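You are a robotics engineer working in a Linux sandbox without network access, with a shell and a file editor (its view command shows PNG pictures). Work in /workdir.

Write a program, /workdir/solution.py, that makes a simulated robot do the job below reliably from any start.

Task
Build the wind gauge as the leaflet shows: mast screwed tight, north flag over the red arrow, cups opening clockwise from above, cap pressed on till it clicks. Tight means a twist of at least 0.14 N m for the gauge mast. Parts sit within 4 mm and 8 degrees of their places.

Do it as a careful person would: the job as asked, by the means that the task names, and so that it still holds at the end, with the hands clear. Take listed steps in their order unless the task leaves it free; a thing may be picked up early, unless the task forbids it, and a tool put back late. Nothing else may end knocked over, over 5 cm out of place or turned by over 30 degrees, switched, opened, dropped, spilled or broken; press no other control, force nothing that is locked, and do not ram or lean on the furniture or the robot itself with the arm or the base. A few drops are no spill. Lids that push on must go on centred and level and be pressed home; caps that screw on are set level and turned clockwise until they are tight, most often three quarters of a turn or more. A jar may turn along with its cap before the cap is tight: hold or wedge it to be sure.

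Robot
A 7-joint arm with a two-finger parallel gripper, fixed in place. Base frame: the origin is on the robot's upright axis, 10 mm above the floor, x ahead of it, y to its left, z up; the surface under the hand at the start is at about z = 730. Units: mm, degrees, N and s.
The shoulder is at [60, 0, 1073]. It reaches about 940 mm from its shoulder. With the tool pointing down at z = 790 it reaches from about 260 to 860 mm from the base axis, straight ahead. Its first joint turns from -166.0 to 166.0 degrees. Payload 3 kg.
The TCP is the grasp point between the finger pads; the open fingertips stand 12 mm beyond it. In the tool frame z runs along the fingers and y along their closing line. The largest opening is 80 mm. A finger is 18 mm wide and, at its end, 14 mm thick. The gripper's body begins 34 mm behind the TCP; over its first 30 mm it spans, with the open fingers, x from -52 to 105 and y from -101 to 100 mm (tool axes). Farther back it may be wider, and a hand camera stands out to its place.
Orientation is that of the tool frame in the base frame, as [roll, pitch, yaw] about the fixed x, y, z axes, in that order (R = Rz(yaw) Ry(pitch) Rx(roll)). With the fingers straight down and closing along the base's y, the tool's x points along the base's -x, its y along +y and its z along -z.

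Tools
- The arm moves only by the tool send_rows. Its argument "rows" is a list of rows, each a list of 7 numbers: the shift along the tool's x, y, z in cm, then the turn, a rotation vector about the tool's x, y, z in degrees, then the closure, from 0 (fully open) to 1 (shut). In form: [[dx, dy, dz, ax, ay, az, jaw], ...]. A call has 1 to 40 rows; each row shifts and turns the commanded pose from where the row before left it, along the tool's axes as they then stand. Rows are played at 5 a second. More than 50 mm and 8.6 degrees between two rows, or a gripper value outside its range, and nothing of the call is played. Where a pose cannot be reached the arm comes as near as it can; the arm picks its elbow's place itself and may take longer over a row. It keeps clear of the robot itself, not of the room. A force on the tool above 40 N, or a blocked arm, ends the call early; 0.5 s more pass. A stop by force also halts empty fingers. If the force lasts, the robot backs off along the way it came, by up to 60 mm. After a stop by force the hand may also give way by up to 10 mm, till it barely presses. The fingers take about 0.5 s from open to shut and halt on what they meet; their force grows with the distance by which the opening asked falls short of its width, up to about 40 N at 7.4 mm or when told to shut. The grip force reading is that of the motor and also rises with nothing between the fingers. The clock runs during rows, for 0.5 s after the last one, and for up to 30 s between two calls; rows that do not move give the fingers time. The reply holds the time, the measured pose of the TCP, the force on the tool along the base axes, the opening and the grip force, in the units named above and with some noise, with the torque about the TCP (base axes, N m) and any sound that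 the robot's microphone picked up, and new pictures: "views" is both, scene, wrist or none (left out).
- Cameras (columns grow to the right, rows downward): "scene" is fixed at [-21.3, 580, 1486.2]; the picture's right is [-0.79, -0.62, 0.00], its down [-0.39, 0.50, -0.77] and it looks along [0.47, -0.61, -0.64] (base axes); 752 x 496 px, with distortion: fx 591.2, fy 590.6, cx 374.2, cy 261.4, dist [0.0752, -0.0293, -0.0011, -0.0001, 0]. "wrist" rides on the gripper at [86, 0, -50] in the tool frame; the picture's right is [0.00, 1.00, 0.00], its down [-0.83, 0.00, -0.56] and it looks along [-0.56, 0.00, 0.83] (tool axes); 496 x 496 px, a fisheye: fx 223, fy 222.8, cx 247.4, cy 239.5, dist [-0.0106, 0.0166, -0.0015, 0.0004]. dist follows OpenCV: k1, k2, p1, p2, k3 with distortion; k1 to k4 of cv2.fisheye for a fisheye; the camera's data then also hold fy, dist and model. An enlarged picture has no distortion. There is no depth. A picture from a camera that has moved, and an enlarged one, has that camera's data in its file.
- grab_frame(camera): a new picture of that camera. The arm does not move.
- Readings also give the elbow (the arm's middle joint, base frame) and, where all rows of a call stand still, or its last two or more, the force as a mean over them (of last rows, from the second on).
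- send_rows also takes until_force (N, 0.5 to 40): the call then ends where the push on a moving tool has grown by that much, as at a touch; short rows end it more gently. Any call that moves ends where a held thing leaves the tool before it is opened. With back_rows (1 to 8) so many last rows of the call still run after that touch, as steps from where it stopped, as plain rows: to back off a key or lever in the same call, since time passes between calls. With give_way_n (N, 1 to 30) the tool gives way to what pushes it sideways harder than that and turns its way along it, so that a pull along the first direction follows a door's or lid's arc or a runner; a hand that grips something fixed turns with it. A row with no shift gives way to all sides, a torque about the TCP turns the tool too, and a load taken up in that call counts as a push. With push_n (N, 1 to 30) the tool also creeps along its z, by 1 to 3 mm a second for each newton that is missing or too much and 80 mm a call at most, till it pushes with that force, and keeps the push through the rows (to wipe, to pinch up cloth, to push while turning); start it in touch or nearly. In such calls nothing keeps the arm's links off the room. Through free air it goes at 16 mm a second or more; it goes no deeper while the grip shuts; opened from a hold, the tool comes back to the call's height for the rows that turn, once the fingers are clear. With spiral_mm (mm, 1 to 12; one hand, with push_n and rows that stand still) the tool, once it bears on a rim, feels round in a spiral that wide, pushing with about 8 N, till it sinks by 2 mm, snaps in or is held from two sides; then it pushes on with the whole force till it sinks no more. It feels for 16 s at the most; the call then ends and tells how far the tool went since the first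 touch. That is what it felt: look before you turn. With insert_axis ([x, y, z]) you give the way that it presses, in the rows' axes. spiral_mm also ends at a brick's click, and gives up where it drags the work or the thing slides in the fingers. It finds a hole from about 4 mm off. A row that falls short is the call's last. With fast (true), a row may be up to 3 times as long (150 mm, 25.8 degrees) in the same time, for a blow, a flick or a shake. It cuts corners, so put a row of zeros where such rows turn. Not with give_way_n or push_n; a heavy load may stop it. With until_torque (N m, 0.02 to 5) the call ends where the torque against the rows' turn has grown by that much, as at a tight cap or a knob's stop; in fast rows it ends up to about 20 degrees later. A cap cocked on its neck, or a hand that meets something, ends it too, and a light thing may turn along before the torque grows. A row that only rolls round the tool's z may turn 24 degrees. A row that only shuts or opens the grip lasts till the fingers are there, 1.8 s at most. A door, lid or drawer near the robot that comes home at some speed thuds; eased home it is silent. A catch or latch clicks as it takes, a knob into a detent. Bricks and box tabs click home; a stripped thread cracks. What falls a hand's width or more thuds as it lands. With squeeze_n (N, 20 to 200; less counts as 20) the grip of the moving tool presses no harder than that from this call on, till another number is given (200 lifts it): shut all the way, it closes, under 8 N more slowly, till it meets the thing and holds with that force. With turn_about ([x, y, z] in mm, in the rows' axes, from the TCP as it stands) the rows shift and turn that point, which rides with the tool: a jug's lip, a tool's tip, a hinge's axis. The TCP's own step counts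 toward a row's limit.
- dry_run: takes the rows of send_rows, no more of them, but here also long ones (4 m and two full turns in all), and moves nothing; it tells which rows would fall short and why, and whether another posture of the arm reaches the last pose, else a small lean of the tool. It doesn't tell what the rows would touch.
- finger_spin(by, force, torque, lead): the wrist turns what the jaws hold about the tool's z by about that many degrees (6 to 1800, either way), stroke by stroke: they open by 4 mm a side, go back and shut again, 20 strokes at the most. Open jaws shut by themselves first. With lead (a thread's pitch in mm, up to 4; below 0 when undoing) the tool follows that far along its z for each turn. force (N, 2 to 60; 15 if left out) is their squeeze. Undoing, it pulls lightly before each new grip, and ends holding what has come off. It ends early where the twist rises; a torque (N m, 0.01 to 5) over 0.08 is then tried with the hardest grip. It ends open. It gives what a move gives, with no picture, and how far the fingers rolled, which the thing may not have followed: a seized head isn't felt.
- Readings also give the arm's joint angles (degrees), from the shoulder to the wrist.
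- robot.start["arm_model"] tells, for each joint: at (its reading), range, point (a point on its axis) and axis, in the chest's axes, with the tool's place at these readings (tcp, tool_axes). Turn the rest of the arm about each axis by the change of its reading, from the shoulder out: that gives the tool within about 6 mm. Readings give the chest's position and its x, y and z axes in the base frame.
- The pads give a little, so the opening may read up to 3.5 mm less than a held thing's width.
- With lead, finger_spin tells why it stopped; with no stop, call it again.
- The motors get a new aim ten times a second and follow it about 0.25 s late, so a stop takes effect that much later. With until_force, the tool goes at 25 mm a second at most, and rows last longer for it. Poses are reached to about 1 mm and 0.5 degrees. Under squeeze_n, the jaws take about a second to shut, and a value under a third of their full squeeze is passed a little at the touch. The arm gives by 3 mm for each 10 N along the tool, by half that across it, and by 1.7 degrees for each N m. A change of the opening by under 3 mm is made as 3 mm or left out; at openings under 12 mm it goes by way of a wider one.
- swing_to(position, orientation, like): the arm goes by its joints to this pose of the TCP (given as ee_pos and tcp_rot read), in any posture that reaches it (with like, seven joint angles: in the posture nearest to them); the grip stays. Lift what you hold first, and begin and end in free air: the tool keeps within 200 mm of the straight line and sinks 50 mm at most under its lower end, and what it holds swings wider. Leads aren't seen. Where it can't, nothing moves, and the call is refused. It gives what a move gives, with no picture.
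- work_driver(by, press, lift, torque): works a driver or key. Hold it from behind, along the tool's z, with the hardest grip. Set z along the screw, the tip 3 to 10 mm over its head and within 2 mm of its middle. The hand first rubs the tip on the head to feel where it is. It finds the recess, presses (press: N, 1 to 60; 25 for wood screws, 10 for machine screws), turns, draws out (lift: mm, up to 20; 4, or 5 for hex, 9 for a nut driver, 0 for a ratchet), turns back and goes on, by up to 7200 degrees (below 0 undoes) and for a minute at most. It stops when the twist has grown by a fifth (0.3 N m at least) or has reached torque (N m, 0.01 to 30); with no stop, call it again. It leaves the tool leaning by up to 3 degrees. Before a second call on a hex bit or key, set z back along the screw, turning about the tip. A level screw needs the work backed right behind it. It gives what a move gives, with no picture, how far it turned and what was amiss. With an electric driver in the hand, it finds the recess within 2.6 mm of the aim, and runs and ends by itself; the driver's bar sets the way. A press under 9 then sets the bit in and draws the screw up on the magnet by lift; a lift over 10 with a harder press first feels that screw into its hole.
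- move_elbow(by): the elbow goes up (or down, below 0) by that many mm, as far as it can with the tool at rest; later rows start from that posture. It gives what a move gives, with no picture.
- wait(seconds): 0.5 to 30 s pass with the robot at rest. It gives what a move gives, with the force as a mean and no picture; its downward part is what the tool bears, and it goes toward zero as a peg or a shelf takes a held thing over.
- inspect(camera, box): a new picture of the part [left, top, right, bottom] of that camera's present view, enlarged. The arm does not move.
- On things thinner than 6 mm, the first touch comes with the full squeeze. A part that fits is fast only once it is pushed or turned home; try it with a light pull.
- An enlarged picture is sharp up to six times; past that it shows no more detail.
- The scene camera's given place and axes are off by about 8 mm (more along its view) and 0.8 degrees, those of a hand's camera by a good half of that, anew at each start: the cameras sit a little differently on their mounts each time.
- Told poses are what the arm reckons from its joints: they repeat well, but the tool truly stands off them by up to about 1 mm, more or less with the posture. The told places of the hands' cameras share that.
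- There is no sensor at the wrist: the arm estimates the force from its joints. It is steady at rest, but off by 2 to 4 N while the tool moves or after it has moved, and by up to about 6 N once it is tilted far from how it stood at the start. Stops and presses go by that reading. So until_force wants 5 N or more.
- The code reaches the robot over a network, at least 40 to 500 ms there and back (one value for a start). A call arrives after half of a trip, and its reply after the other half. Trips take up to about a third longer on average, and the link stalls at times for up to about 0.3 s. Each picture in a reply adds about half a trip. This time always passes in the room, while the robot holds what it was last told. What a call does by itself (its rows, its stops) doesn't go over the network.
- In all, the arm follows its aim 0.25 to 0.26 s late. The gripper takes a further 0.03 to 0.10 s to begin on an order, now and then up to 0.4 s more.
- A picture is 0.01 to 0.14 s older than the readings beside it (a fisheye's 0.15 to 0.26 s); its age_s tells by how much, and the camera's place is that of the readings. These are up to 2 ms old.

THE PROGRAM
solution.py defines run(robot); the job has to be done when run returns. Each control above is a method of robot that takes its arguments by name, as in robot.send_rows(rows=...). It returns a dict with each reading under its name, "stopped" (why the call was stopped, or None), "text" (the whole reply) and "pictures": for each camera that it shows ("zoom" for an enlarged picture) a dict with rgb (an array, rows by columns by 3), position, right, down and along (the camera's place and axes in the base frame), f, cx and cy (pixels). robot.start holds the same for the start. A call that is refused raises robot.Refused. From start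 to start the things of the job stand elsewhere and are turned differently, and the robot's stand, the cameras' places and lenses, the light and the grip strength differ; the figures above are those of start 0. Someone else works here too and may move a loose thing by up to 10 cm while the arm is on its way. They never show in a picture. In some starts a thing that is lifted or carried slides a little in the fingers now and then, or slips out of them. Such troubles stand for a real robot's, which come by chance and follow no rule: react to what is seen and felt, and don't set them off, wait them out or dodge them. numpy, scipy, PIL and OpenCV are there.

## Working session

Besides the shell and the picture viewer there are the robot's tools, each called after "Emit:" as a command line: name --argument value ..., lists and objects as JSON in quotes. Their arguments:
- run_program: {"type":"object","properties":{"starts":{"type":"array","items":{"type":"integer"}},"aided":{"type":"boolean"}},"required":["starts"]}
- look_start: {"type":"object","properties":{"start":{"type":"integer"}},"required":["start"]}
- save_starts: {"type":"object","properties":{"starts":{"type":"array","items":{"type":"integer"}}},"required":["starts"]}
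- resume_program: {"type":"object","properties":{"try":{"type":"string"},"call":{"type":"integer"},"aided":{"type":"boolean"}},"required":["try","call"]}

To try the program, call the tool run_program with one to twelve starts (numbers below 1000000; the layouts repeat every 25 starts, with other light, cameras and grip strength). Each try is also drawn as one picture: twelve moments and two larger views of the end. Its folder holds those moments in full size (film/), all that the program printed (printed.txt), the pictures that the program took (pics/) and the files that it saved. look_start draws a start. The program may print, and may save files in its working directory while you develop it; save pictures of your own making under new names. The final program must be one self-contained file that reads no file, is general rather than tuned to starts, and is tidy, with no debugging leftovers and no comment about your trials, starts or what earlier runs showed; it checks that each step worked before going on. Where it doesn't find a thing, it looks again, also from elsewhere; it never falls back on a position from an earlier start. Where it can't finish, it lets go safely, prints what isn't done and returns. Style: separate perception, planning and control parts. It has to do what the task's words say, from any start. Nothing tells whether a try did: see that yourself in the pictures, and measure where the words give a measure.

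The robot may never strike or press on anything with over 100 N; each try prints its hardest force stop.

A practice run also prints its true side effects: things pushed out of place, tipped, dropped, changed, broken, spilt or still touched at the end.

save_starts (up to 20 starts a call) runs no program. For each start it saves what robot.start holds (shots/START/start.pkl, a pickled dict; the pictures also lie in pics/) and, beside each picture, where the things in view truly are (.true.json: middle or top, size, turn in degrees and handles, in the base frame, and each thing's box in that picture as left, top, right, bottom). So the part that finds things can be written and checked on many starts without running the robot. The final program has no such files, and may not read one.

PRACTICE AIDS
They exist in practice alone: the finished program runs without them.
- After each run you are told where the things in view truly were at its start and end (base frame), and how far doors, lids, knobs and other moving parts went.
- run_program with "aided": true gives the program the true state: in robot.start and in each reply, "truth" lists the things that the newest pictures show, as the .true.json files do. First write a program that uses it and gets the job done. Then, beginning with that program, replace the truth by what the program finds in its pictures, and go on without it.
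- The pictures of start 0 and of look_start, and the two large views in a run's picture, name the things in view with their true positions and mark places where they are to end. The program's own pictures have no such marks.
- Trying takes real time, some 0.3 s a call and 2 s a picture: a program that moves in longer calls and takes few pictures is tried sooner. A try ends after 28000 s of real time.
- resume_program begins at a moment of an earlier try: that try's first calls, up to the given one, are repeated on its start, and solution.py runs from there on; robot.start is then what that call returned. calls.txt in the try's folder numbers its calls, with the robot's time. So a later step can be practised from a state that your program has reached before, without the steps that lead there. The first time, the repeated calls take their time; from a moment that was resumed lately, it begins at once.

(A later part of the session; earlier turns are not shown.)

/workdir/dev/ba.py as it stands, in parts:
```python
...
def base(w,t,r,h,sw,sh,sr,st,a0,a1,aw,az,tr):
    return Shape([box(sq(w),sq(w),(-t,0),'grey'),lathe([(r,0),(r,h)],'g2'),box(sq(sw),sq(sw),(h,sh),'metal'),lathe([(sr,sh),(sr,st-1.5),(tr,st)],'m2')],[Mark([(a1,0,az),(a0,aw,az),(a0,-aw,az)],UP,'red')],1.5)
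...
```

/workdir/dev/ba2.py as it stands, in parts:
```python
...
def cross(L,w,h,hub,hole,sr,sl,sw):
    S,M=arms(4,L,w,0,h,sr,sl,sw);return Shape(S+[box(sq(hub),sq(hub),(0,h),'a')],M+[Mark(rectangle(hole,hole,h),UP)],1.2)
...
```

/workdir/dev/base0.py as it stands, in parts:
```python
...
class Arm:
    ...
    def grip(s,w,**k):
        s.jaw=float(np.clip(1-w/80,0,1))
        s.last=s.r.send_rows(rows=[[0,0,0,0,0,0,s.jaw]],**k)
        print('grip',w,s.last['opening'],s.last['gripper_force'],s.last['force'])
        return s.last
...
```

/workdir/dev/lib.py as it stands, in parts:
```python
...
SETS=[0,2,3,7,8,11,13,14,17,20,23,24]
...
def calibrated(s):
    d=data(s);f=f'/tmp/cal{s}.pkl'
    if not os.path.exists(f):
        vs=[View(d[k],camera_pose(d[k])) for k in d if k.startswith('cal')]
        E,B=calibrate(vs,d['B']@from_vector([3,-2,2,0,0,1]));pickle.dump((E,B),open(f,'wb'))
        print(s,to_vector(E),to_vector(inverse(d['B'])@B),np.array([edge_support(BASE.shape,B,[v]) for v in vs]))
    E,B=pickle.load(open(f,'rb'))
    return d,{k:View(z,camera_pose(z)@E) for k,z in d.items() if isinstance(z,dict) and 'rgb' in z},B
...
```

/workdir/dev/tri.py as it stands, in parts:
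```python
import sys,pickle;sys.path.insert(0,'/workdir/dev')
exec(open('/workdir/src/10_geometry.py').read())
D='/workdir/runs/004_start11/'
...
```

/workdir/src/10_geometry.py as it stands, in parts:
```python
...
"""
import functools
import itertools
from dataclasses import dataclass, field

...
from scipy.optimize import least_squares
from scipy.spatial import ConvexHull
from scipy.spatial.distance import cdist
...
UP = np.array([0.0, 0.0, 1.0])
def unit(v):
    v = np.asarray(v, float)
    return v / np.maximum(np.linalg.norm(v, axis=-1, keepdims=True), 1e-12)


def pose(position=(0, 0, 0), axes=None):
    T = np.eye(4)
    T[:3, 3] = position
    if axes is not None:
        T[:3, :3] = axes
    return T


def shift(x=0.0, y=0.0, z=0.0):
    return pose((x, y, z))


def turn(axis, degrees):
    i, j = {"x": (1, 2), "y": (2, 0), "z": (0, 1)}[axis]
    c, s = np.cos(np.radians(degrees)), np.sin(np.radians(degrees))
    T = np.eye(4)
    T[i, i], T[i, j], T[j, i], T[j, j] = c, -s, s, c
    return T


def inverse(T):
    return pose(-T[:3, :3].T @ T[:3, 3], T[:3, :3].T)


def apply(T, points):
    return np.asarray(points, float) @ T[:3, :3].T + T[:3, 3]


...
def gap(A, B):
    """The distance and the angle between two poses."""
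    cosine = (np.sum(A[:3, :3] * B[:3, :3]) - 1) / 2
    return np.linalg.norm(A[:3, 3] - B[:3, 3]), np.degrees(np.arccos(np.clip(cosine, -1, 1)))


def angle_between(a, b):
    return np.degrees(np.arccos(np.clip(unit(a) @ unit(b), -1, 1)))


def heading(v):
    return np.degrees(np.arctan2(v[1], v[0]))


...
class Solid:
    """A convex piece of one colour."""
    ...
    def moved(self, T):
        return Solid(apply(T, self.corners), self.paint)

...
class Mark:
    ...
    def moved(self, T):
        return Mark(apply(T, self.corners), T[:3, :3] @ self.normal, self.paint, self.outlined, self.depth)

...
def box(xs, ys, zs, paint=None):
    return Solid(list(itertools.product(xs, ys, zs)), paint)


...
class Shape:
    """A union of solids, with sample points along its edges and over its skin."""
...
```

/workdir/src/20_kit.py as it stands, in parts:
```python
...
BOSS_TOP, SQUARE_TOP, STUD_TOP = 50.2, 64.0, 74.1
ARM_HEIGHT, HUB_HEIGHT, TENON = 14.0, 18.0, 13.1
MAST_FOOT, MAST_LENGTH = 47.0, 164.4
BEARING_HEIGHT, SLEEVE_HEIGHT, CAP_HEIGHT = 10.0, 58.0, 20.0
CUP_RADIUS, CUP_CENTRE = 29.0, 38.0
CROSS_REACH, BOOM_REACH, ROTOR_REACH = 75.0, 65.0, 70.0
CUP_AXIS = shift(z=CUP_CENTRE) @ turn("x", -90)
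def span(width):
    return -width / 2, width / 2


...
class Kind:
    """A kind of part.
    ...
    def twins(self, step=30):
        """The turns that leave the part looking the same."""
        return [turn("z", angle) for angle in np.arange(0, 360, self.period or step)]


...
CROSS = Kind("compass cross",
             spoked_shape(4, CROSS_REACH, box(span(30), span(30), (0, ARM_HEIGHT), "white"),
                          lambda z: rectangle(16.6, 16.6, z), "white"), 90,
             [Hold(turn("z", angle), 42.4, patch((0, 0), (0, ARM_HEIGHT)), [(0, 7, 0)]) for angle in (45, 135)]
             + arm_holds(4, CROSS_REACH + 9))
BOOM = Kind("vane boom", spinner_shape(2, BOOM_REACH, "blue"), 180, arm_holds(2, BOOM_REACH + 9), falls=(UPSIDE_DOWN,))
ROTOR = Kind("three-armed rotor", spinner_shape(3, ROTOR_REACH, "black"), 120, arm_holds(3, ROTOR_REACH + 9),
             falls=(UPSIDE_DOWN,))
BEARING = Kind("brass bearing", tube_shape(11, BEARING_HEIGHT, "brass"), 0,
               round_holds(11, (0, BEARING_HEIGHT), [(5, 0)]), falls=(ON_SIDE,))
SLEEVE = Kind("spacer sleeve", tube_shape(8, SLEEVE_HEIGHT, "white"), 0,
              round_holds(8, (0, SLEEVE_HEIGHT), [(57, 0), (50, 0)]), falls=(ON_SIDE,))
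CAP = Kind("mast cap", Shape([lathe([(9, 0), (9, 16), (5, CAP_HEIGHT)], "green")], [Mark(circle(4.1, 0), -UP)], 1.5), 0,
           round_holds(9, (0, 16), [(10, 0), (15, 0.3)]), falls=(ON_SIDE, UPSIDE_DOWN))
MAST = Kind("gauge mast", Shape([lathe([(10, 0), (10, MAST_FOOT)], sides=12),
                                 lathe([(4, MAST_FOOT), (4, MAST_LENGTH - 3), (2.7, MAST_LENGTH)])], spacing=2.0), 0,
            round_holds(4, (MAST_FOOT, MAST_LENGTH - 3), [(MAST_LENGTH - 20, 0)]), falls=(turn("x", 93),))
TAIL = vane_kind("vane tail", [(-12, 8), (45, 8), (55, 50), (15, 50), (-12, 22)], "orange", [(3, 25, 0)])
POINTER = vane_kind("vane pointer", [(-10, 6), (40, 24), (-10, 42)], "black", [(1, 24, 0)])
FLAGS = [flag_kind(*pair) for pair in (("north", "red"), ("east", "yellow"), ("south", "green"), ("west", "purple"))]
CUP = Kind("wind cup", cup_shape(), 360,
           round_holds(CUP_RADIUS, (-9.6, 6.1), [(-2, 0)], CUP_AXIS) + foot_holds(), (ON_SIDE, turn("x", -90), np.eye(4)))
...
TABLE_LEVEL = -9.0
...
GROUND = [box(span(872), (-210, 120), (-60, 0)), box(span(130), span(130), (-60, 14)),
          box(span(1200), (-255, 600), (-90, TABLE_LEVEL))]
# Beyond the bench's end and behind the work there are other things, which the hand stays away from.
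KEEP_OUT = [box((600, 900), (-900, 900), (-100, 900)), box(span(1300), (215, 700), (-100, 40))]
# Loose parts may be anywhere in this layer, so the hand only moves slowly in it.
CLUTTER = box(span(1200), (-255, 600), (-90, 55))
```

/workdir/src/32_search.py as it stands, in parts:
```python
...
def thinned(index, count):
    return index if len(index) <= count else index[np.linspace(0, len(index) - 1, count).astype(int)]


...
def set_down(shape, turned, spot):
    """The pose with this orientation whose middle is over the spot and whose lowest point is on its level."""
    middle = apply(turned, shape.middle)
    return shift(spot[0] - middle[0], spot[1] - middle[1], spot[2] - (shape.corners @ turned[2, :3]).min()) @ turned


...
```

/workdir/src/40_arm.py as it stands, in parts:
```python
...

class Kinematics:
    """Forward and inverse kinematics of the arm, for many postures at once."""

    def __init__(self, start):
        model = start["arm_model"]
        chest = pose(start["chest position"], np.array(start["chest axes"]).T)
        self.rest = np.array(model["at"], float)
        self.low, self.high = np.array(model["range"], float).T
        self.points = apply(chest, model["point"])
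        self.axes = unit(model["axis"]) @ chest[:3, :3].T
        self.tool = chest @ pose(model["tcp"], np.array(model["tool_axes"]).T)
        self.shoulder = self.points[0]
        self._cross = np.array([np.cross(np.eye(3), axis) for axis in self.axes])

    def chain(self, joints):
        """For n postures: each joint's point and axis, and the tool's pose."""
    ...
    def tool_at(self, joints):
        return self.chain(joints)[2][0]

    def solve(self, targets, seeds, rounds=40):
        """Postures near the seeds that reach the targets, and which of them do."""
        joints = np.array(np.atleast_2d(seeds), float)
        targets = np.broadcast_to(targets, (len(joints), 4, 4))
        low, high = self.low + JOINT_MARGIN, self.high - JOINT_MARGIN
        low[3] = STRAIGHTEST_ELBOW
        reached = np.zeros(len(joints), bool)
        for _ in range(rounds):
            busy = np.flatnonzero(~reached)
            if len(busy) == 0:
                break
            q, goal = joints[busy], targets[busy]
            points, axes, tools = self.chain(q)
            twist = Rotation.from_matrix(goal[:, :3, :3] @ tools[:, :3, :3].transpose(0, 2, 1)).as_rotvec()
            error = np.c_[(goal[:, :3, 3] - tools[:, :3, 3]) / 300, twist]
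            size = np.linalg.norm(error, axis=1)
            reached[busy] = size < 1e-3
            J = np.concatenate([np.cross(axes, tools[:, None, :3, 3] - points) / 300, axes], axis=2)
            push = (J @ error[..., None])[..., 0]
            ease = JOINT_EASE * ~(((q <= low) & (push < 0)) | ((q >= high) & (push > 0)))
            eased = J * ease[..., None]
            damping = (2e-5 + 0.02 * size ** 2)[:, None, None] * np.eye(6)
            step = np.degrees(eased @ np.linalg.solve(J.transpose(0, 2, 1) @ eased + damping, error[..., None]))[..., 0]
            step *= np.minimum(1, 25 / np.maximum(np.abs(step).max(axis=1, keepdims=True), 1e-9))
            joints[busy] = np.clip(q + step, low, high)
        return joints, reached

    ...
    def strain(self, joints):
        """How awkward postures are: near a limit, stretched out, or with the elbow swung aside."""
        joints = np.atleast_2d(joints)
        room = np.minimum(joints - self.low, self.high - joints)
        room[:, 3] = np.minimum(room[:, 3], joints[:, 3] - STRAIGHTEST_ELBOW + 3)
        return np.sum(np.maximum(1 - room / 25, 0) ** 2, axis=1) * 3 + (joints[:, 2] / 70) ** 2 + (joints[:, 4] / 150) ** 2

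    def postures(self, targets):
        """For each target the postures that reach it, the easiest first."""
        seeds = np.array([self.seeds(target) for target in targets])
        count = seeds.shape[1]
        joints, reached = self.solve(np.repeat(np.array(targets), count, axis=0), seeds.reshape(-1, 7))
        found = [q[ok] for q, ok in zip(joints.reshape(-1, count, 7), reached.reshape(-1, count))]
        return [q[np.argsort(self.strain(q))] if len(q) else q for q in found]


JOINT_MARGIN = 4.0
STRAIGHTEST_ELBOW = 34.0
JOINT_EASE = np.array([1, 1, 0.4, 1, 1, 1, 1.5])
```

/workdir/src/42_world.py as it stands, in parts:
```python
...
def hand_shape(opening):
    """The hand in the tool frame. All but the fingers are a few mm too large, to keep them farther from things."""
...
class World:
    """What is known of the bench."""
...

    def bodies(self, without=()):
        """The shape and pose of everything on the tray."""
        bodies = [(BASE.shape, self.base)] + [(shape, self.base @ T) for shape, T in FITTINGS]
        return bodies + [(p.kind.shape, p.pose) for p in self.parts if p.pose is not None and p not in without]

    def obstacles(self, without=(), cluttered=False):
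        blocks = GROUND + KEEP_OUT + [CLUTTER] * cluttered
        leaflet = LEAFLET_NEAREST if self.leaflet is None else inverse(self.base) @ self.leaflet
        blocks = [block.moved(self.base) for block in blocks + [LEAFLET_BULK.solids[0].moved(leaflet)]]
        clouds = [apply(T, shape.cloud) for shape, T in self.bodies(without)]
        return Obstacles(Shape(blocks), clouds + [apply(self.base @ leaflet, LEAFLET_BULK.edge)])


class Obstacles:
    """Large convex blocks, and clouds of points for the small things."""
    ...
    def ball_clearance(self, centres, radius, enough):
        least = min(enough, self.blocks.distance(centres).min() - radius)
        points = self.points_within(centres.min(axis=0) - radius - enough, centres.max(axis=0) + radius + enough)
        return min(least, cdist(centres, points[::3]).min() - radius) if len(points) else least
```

```bash
cd /workdir && python3 - <<'EOF'
s=open('src/20_kit.py').read()
s=s.replace('''KEEP_OUT = [box((600, 900), (-900, 900), (-100, 900)), box(span(1300), (215, 700), (-100, 40))]
''','''KEEP_OUT = [box((600, 900), (-900, 900), (-100, 900)), box(span(1300), (215, 700), (-100, 45)),
            box((270, 430), (180, 700), (-100, 45))]
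LEAFLET = Kind("leaflet", Shape([box(span(420), (0, 1), (0, 302), "white").moved(turn("x", -29))], spacing=6.0), 360)
LEAFLET_BULK = Shape([Solid([(x, y, z) for x in span(424) for y, z in ((-2, -2), (146, 266), (250, -2))])], spacing=6.0)
LEAFLET_NEAREST = shift(0, 125, TABLE_LEVEL)
''')
open('src/20_kit.py','w').write(s)
EOF
cat > src/44_planner.py <<'EOF'


# =============================================================================
# Planning: ways for the hand
# =============================================================================

MARGIN = 0.8
FREE_AIR = 20.0
PAD_MIDDLE = 3.0


@dataclass
class Load:
    """The jaws' opening, and the shape that they hold with its pose in the tool frame."""
    opening: float
    shape: Shape = None
    held: np.ndarray = None

    def clearance(self, obstacles, tool, enough):
        least = obstacles.clearance(hand_shape(round(self.opening)), tool, enough)
        return least if self.shape is None else obstacles.clearance(self.shape, tool @ self.held, least)


@dataclass
class Approach:
    """Tool poses joined by straight lines, from free air to the work, and the posture at the first."""
    poses: list
    posture: np.ndarray


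def way_out(tool):
    """The most upward direction along the pads' faces."""
    closing = tool[:3, 1]
    return unit(UP - closing[2] * closing)


class Router:
    """Finds ways from free air to the work, and swings through free air."""

    def __init__(self, kinematics, world):
        self.kinematics, self.world = kinematics, world

    def arm_clearance(self, obstacles, points):
        """The clearance of the forearm and the wrist, from the points of the arm's joints."""
        balls = np.array([(points[3] + points[5]) / 2, (points[3] + 3 * points[5]) / 4, points[5], points[6]])
        return obstacles.ball_clearance(balls, 75, FREE_AIR)

    def room(self, obstacles, postures, load):
        """The clearance of the arm, the hand and its load in each posture, up to FREE_AIR."""
        points, _, tools = self.kinematics.chain(postures)
        return (min(load.clearance(obstacles, tool, FREE_AIR), self.arm_clearance(obstacles, joints))
                for joints, tool in zip(points, tools))

    def follow(self, posture, poses):
        """The posture after a straight move through these poses, or None where the arm can't follow."""
        for T in poses:
            (after,), (reached,) = self.kinematics.solve(T, posture)
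            if not reached or np.abs(after - posture).max() > 30:
                return None
            posture = after
        return posture

    def gate(self, tool, posture, load):
        """The nearest pose in free air that a straight move reaches, with its posture; or None."""
        near, wide = self.world.obstacles(), self.world.obstacles(cluttered=True)
        inward = unit((self.kinematics.shoulder - tool[:3, 3]) * (1, 1, 0))
        outward = unit((tool[:3, 3] - self.world.base[:3, 3]) * (1, 1, 0))
        least = load.clearance(near, tool, 4.0) - 0.6
        ways = [(way, posture) for way in unit([UP, UP - tool[:3, 2], -tool[:3, 2], 2 * UP + inward, UP + outward])]
        for length in np.arange(0, 330, 8.0):
            open_ways = []
            for way, posture in ways:
                T = shift(*way * length) @ tool
                posture = self.follow(posture, [T]) if load.clearance(near, T, 4.0) >= least else None
                if posture is not None:
                    if next(self.room(wide, posture, load)) >= FREE_AIR:
                        return T, posture
                    open_ways.append((way, posture))
            ways = open_ways
        return None

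    def approach(self, tool, posture, lift, load):
        """The way to a tool pose that ends with a move against the vector lift, or None."""
        hover = shift(*lift) @ tool
        posture = self.follow(posture, [shift(*lift / 2) @ tool, hover])
        gate = None if posture is None else self.gate(hover, posture, load)
        return gate and Approach([gate[0], hover, tool], gate[1])

    def raised(self, posture):
        """Postures with the tool higher up and nearer to the robot."""
        tool = self.kinematics.tool_at(posture)
        inward = (self.kinematics.shoulder - tool[:3, 3]) * (1, 1, 0)
        pull = unit(inward) * np.clip(np.linalg.norm(inward) - 480, -60, 150)
        targets = [shift(*UP * rise + share * pull) @ tool for rise in (50, 120, 200, 280) for share in (0, 1)]
        postures, reached = self.kinematics.solve(np.array(targets), [posture] * len(targets))
        return list(postures[reached])

    def swings(self, start, end, load):
        """Lists of postures through which the arm can swing from start to end, the shortest first."""
        obstacles = self.world.obstacles(cluttered=True)
        least = min(14.0, *(room - 1 for room in self.room(obstacles, [start, end], load)))
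        nodes = [start, end] + self.raised(start) + self.raised(end) + self.raised((start + end) / 2)

        @functools.lru_cache(maxsize=None)
        def is_clear(a, b):
            distance, angle = gap(self.kinematics.tool_at(nodes[a]), self.kinematics.tool_at(nodes[b]))
            count = int(max(distance / 15 + angle / 6, np.abs(nodes[a] - nodes[b]).max() / 4)) + 3
            return all(room >= least for room in self.room(obstacles, np.linspace(nodes[a], nodes[b], count), load))

        def length(path):
            return sum(25 + np.linalg.norm((nodes[a] - nodes[b]) * JOINT_EFFORT) for a, b in zip(path, path[1:]))

        paths = [(0, *stops, 1) for count in range(3) for stops in itertools.permutations(range(2, len(nodes)), count)]
        for path in sorted(paths, key=length):
            if all(is_clear(a, b) for a, b in zip(path, path[1:])):
                yield [nodes[k] for k in path[1:]]

    def viewpoints(self, point, distance, sights, mount, start, load):
        """Postures in free air from which the wrist camera sees the point, the best first.

        sights holds (direction of sight, cost) pairs; mount is the camera's pose in the tool frame.
        """
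        obstacles = self.world.obstacles(cluttered=True)
        tools, costs = [], []
        for sight, cost in sights:
            for bearing in heading(point - self.kinematics.shoulder) + np.arange(0, 360, 90):
                across = unit(np.cross(sight, turn("z", bearing)[:3, 0]))
                camera = pose(point - distance * sight, np.c_[np.cross(across, sight), across, sight])
                tools.append(camera @ turn("y", 20) @ shift(*-mount[:3, 3]))
                costs.append(cost)
        options = [(cost + self.kinematics.strain(found[0])[0] + np.linalg.norm((found[0] - start) * JOINT_EFFORT) / 100, found[0])
                   for cost, found in zip(costs, self.kinematics.postures(tools)) if len(found)]
        for _, posture in sorted(options, key=lambda option: option[0]):
            if next(self.room(obstacles, posture, load)) >= FREE_AIR:
                yield posture


# =============================================================================
# Planning: grips, and transfers of a part from where it lies to where it belongs
# =============================================================================

@dataclass
class Grip:
    """How the hand takes a part: the tool's pose in the part's frame, and the opening on the way there."""
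    hold: Hold
    tool: np.ndarray
    opening: float
    cost: float


@dataclass
class Goal:
    """A pose for a part, reached straight down from lift mm above."""
    pose: np.ndarray
    lift: float
    cost: float = 0.0


@dataclass
class Transfer:
    grip: Grip
    goal: Goal
    cost: float
    way_in: Approach = None


def release_opening(hold):
    return max(hold.width + 8, 13.0)


class Planner:
    """Chooses grips that suit both ends of a transfer."""

    def __init__(self, router):
        self.router, self.kinematics, self.world = router, router.kinematics, router.world

    def grips(self, kind, T, obstacles):
        """The grips on a part at this pose that leave the hand clear of the obstacles."""
        own = apply(T, kind.shape.cloud)
        grips = []
        for hold, flip in itertools.product(kind.holds, (1, -1)):
            frame = T @ hold.frame
            closing, out = flip * frame[:3, 1], way_out(frame)
            if abs(closing[2]) > 0.8:
                continue
            upright = np.c_[np.cross(closing, -out), closing, -out]
            for lean, (x, z, cost) in itertools.product(range(-60, 61, 5), hold.anchors):
                tool = pose(apply(frame, (x, 0, z)), upright) @ turn("y", lean) @ shift(z=-PAD_MIDDLE)
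                if not self.kinematics.may_reach(tool):
                    continue
                for spare, penalty in ((12, 0), (6, 0.7)):
                    opening = max(hold.width + spare, 13.0)
                    clear = self._backed_off(tool, out, opening, obstacles)
                    weakness = None if clear is None else self._weakness(hold, frame, clear, own)
                    if weakness is not None:
                        grips.append(Grip(hold, inverse(T) @ clear, opening, cost + penalty + weakness + abs(lean) / 50))
                        break
        return grips

    @staticmethod
    def _backed_off(tool, out, opening, obstacles):
        """The tool's pose drawn back just far enough to clear the obstacles, or None."""
        back = 0.0
        for _ in range(5):
            T = shift(*out * back) @ tool
            lack = MARGIN - obstacles.clearance(hand_shape(round(opening)), T, MARGIN)
            if lack < 0.05:
                return T
            back += lack / out[2]
            if back > 16:
                break
        return None

    @staticmethod
    def _weakness(hold, frame, tool, own):
        """The cost of a small touch between the pads and the part; None where the hand can't hold it so."""
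        back = inverse(tool)
        x, _, z = apply(back @ frame, np.insert(hold.patch, 1, 0, axis=1)).T
        touching = (np.abs(x) < 9) & (z > -5.3) & (z < 12) & (np.abs(x) + z < 19.5)
        size = np.hypot(np.ptp(x[touching]), np.ptp(z[touching])) if touching.any() else 0
        if size < 2.5 or hand_shape(round(hold.width) + 3).distance(apply(back, own)).min() < 0.3:
            return None
        return 12 / size

    def _ease(self, tools, openings, obstacles, lifts):
        """For each tool pose its posture and how hard it is to work there, or None."""
        results = [None] * len(tools)
        tight = {}
        for k, (tool, opening, moves) in enumerate(zip(tools, openings, lifts)):
            if tool[2, 2] < -0.1 and self.kinematics.may_reach(tool):
                hand = hand_shape(round(opening))
                if obstacles.clearance(hand, tool, MARGIN) > MARGIN - 0.2:
                    steps = [shift(*move * share) @ tool for move in moves
                             for share in np.linspace(0, 1, int(np.linalg.norm(move) / 8) + 2)[1:]]
                    least = min(obstacles.clearance(hand, T, 4.0) for T in steps)
                    if least > MARGIN - 0.2:
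                        tight[k] = (4 - least) / 4
        for k, found in zip(tight, self.kinematics.postures([tools[k] for k in tight])):
            if len(found):
                results[k] = found[0], tight[k] + self.kinematics.strain(found[0])[0]
        return results

    def picks(self, part, without=()):
        """The grips with which the arm can take the part, the best first."""
        obstacles = self.world.obstacles(without=(part, *without))
        grips = self.grips(part.kind, part.pose, obstacles)
        return self._reachable(grips, part.pose, obstacles)

    def _reachable(self, grips, T, obstacles):
        tools = [T @ grip.tool for grip in grips]
        eases = self._ease(tools, [grip.opening for grip in grips], obstacles, [[30 * way_out(tool)] for tool in tools])
        return sorted((replace(grip, cost=grip.cost + ease[1]) for grip, ease in zip(grips, eases) if ease),
                      key=lambda grip: grip.cost)

    def placements(self, part, grips, goals, enough=12):
        """Transfers that bring the part to a goal with one of the grips, the best first."""
        obstacles = self.world.obstacles(without=(part,))
        pairs = sorted((Transfer(grip, goal, grip.cost + goal.cost) for grip in grips for goal in goals), key=lambda t: t.cost)
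        found = []
        for first in range(0, len(pairs), 200):
            batch = pairs[first:first + 200]
            if len(found) >= enough and found[enough - 1].cost < batch[0].cost + 0.5:
                break
            tools = [t.goal.pose @ t.grip.tool for t in batch]
            eases = self._ease(tools, [release_opening(t.grip.hold) for t in batch], obstacles,
                               [[t.goal.lift * UP, 25 * way_out(tool)] for t, tool in zip(batch, tools)])
            found += [replace(t, cost=t.cost + ease[1]) for t, ease in zip(batch, eases) if ease]
            found.sort(key=lambda t: t.cost)
        return found

    def way_to_pick(self, part, grip):
        tool = part.pose @ grip.tool
        return self._way(tool, 30 * way_out(tool), Load(grip.opening))

    def way_to_place(self, part, transfer):
        load = Load(transfer.grip.hold.width, part.kind.shape, inverse(transfer.grip.tool))
        with self.world.lifted(part):
            return self._way(transfer.goal.pose @ transfer.grip.tool, transfer.goal.lift * UP, load)

    def _way(self, tool, lift, load):
        ways = (self.router.approach(tool, posture, lift, load) for posture in self.kinematics.postures([tool])[0])
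        return next(filter(None, ways), None)

    def _first_passable(self, part, transfers):
        for transfer in transfers[:25]:
            transfer.way_in = self.way_to_pick(part, transfer.grip)
            if transfer.way_in and self.way_to_place(part, transfer):
                return transfer
        return None

    def direct(self, part, grips, goals):
        """The best transfer of the part to one of the goals, or None."""
        return self._first_passable(part, self.placements(part, grips, goals))

    def free_spots(self, part, count=7):
        """Clear places on the tray for the part, the handiest first."""
        spots = apply(self.world.base, [(x, y, 0) for x in range(-400, 401, 20) for y in range(-170, 81, 20)])
        points = np.concatenate(self.world.obstacles(without=(part,)).clouds)
        room = cKDTree(points[:, :2]).query(spots[:, :2])[0] - part.kind.shape.radius
        tall = cKDTree(points[points[:, 2] > self.world.base[2, 3] + 35, :2]).query(spots[:, :2])[0]
        reach = np.linalg.norm((spots - self.kinematics.shoulder)[:, :2], axis=1)
        merit = np.minimum(room, 40) / 20 + np.minimum(tall, 150) / 50 - np.abs(reach - 500) / 120
        chosen = []
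        for k in np.argsort(-merit):
            if room[k] > 8 and len(chosen) < count and all(np.linalg.norm(spots[k] - other) > 70 for other in chosen):
                chosen.append(spots[k])
        return chosen

    def parking_poses(self, part):
        """For each way in which the part rests, its poses at free places and in various directions."""
        spots = self.free_spots(part)
        rests = [rest for rest in part.kind.rests if part.kind.shape.low[2] >= 0 or rest[2, 2] < 0.5] or part.kind.falls
        return [[set_down(part.kind.shape, turn("z", yaw) @ rest, spot) for spot in spots for yaw in range(0, 360, 30)]
                for rest in rests]

    @staticmethod
    def parking_goals(poses, costs):
        """A part that lay askew may have to be let go a little above the tray."""
        return [Goal(shift(z=drop) @ T, 20, cost + drop / 3) for T, cost in zip(poses, costs) for drop in (0.6, 2, 4, 7, 11)]

    def staged(self, part, grips, goals):
        """The best transfer to a free place from which another grip brings the part to a goal, or None."""
        obstacles = self.world.obstacles(without=(part,))
        ground = Obstacles(obstacles.blocks, obstacles.clouds[-1:])
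        poses, costs = [], []
        for family in filter(None, self.parking_poses(part)):
            finals = {}
            for transfer in self.placements(part, self.grips(part.kind, family[0], ground), goals, enough=30):
                finals.setdefault(id(transfer.grip), replace(transfer.grip, cost=transfer.cost))
            for T in family:
                reachable = self._reachable(list(finals.values())[:12], T, obstacles)
                if reachable:
                    poses.append(T)
                    costs.append(reachable[0].cost + 1.5 / len(reachable))
        return self.direct(part, thinned(np.array(grips), 40), self.parking_goals(poses, costs))

    def aside(self, part, grips):
        """The best transfer to any free place, or None."""
        poses = [T for family in self.parking_poses(part) for T in family
                 if np.linalg.norm(apply(T, part.kind.shape.middle) - part.middle) > 60]
        return self.direct(part, thinned(np.array(grips), 40), self.parking_goals(poses, np.zeros(len(poses))))
EOF
python3 - <<'EOF'
s=open('/workdir/src/10_geometry.py').read()
s=s.replace('from dataclasses import dataclass, field','from dataclasses import dataclass, replace').replace('import functools','import contextlib\nimport functools').replace('import ConvexHull','import ConvexHull, cKDTree')
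open('/workdir/src/10_geometry.py','w').write(s)
s=open('/workdir/src/42_world.py').read()
s=s.replace('''    def bodies(self''','''    @contextlib.contextmanager
    def lifted(self, part):
        """For the time of a plan, the world as it will be once the part is in the hand."""
        T, part.pose = part.pose, None
        try:
            yield
        finally:
            part.pose = T

    def bodies(self''')
s=s.replace('''        blocks = GROUND + KEEP_OUT + [CLUTTER] * cluttered
        leaflet = LEAFLET_NEAREST if self.leaflet is None else inverse(self.base) @ self.leaflet
        blocks = [block.moved(self.base) for block in blocks + [LEAFLET_BULK.solids[0].moved(leaflet)]]
        clouds = [apply(T, shape.cloud) for shape, T in self.bodies(without)]
        return Obstacles(Shape(blocks), clouds + [apply(self.base @ leaflet, LEAFLET_BULK.edge)])
''','''        leaflet = self.base @ LEAFLET_NEAREST if self.leaflet is None else self.leaflet
        blocks = [block.moved(self.base) for block in GROUND + KEEP_OUT + [CLUTTER] * cluttered]
        clouds = [apply(T, shape.cloud) for shape, T in self.bodies(without)]
        return Obstacles(Shape(blocks + [LEAFLET_BULK.solids[0].moved(leaflet)]), clouds + [apply(leaflet, LEAFLET_BULK.edge)])
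''')
open('/workdir/src/42_world.py','w').write(s)
s=open('/workdir/src/40_arm.py').read()
s=s[:s.index('\n\nJOINT_MARGIN =')]
s=s.replace('class Kinematics:','''JOINT_MARGIN = 4.0
STRAIGHTEST_ELBOW = 34.0
JOINT_EASE = np.array([1, 1, 0.4, 1, 1, 1, 1.5])
JOINT_EFFORT = np.array([1, 1, 1, 1, 0.5, 0.5, 0.3])


class Kinematics:''')
s=s.replace('''    def solve(self''','''    def may_reach(self, tool):
        """A quick test that rules out poses far beyond the arm's length."""
        return np.linalg.norm(apply(tool, self._wrist) - self.shoulder) < self._length

    def solve(self''')
s=s.replace('''        self._cross =''','''        self._wrist = apply(inverse(self.tool), self.points[6])
        self._length = np.linalg.norm(np.diff(self.points[[0, 3, 5, 6]], axis=0), axis=1).sum()
        self._cross =''')
s=s.replace('''        seeds = np.array([self.seeds(target)''','''        if len(targets) == 0:
            return []
        seeds = np.array([self.seeds(target)''')
open('/workdir/src/40_arm.py','w').write(s)
s=open('/workdir/src/20_kit.py').read()
s=s.replace('''CROSS_REACH, BOOM''','''BEARING_LEVEL = SQUARE_TOP + MAST_FOOT
BOOM_LEVEL = BEARING_LEVEL + BEARING_HEIGHT
SLEEVE_LEVEL = BOOM_LEVEL + HUB_HEIGHT
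ROTOR_LEVEL = SLEEVE_LEVEL + SLEEVE_HEIGHT
MAST_TOP = SQUARE_TOP + MAST_LENGTH
CAP_LEVEL = MAST_TOP - 12
CROSS_REACH, BOOM''',1)
open('/workdir/src/20_kit.py','w').write(s)
EOF
cat > dev/plantest.py <<'EOF'
exec(open('/workdir/dev/lib.py').read())
truth=pickle.load(open('/workdir/dev/truth.pkl','rb'))
from multiprocessing import Pool
def desc(part,t,B):
    a=part.pose@t.grip.tool;b=t.goal.pose@t.grip.tool
    return 'h%d c%.1f %+d>%+d'%([h is t.grip.hold for h in part.kind.holds].index(True),t.cost,angle_between(a[:3,2],-UP)*np.sign(a[2,0]),angle_between(b[:3,2],-UP)*np.sign(b[2,0]))
def job(s):
    d,V,B=calibrated(s);K=Kinematics(d['start']);W=World(B);left=list(truth[s]);W.leaflet=B@shift(0,200,-9)
    for p in W.parts:
        i=[e[0] for e in left].index(p.kind.name);p.pose=left.pop(i)[1]
    R=Router(K,W);P=Planner(R);out=[];t0=time.time()
    def on(kind,z,top): return [Goal(B@shift(z=z)@S,top-z+12) for S in kind.twins()]
    def slots(kind,Ts): return [Goal(T@S,25) for T in Ts for S in kind.twins()]
    cups=[p for p in W.parts if p.kind is CUP]
    steps=[(W.part(CROSS),on(CROSS,BOSS_TOP,STUD_TOP)),(W.part(MAST),on(MAST,64,STUD_TOP))]
    steps+=[(W.part(FLAGS[k]),slots(FLAGS[k],[B@turn('z',-90*k)@shift(75,0,64.2)])) for k in (0,2,3,1)]
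    steps+=[(W.part(BEARING),[replace(g,cost=h/20) for h in range(0,50,8) for g in on(BEARING,BEARING_LEVEL+h,MAST_TOP)]),(W.part(BOOM),on(BOOM,BOOM_LEVEL,MAST_TOP))]
    steps+=[(W.part(k),slots(k,[B@turn('z',a)@shift(65,0,BOOM_LEVEL+14)])) for k,a in((POINTER,180),(TAIL,0))]
    steps+=[(W.part(SLEEVE),on(SLEEVE,SLEEVE_LEVEL,MAST_TOP)),(W.part(ROTOR),[replace(g,pose=g.pose@turn('z',90)) for g in on(ROTOR,ROTOR_LEVEL,MAST_TOP)])]
    steps+=[(c,slots(CUP,[B@turn('z',a)@shift(70,0,ROTOR_LEVEL+14)])) for c,a in zip(cups,(330,90,210))]
    steps+=[(W.part(CAP),on(CAP,CAP_LEVEL+3,MAST_TOP))]
    for part,goals in steps:
        t=time.time();g=P.picks(part);tr=P.direct(part,g,goals);o='%s[%d]'%(part.kind.name.split()[0 if 'flag' in part.kind.name else -1][:3],len(g))
        if tr: o+=' '+desc(part,tr,B)+('z%d'%(tr.goal.cost*20) if part.kind is BEARING else '')
        elif g:
            tr=P.staged(part,g,goals);o+=' STAGE '+(desc(part,tr,B) if tr else 'NONE')
        out.append(o+('(%.0fs)'%(time.time()-t) if time.time()-t>3 else ''));part.pose=goals[0].pose
    print(s,' | '.join(out),'%.0fs'%(time.time()-t0),flush=True)
Pool(2).map(job,[int(a) for a in sys.argv[1:]] or SETS,1)
EOF
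time python3 dev/plantest.py 0 17
```

```text
17 cro[224] h5 c1.1 +0>+0 | mas[581] h8 c0.7 +0>+0 | nor[2] STAGE h3 c10.6 -25>-24 | sou[13] STAGE h2 c6.5 +0>+0 | wes[0] | eas[0] | bea[153] h7 c2.7 +35>+36z8 | boo[230] h1 c2.2 -25>-24 | poi[29] h0 c0.5 +0>+0 | tai[31] h0 c0.5 +0>+3 | sle[424] h7 c1.0 -5>-4 | rot[110] h1 c1.1 +0>+0 | cup[167] STAGE h3 c7.1 +0>+0(3s) | cup[217] h5 c2.2 -25>+66 | cup[2] STAGE h7 c7.3 +55>+58 | cap[639] STAGE NONE(6s) 21s
0 cro[483] h4 c1.0 +0>+4 | mas[577] h7 c0.7 +0>+0 | nor[114] h0 c3.8 +35>-64 | sou[81] STAGE h0 c3.9 +0>+0 | wes[118] h1 c1.3 -17>-14 | eas[0] | bea[257] h3 c2.6 +40>+39z8 | boo[248] h0 c1.5 +20>+20 | poi[34] h0 c0.5 +0>+0 | tai[32] h0 c0.5 +0>+3 | sle[165] h6 c1.2 +0>+0 | rot[178] h1 c1.1 +0>-1 | cup[208] h9 c1.4 -20>+75 | cup[42] STAGE h7 c5.1 -1>+0(3s) | cup[6] STAGE h12 c5.7 +53>+69 | cap[727] STAGE NONE(6s) 21s
real	0m22.070s
user	0m42.516s
sys	0m0.157s
```

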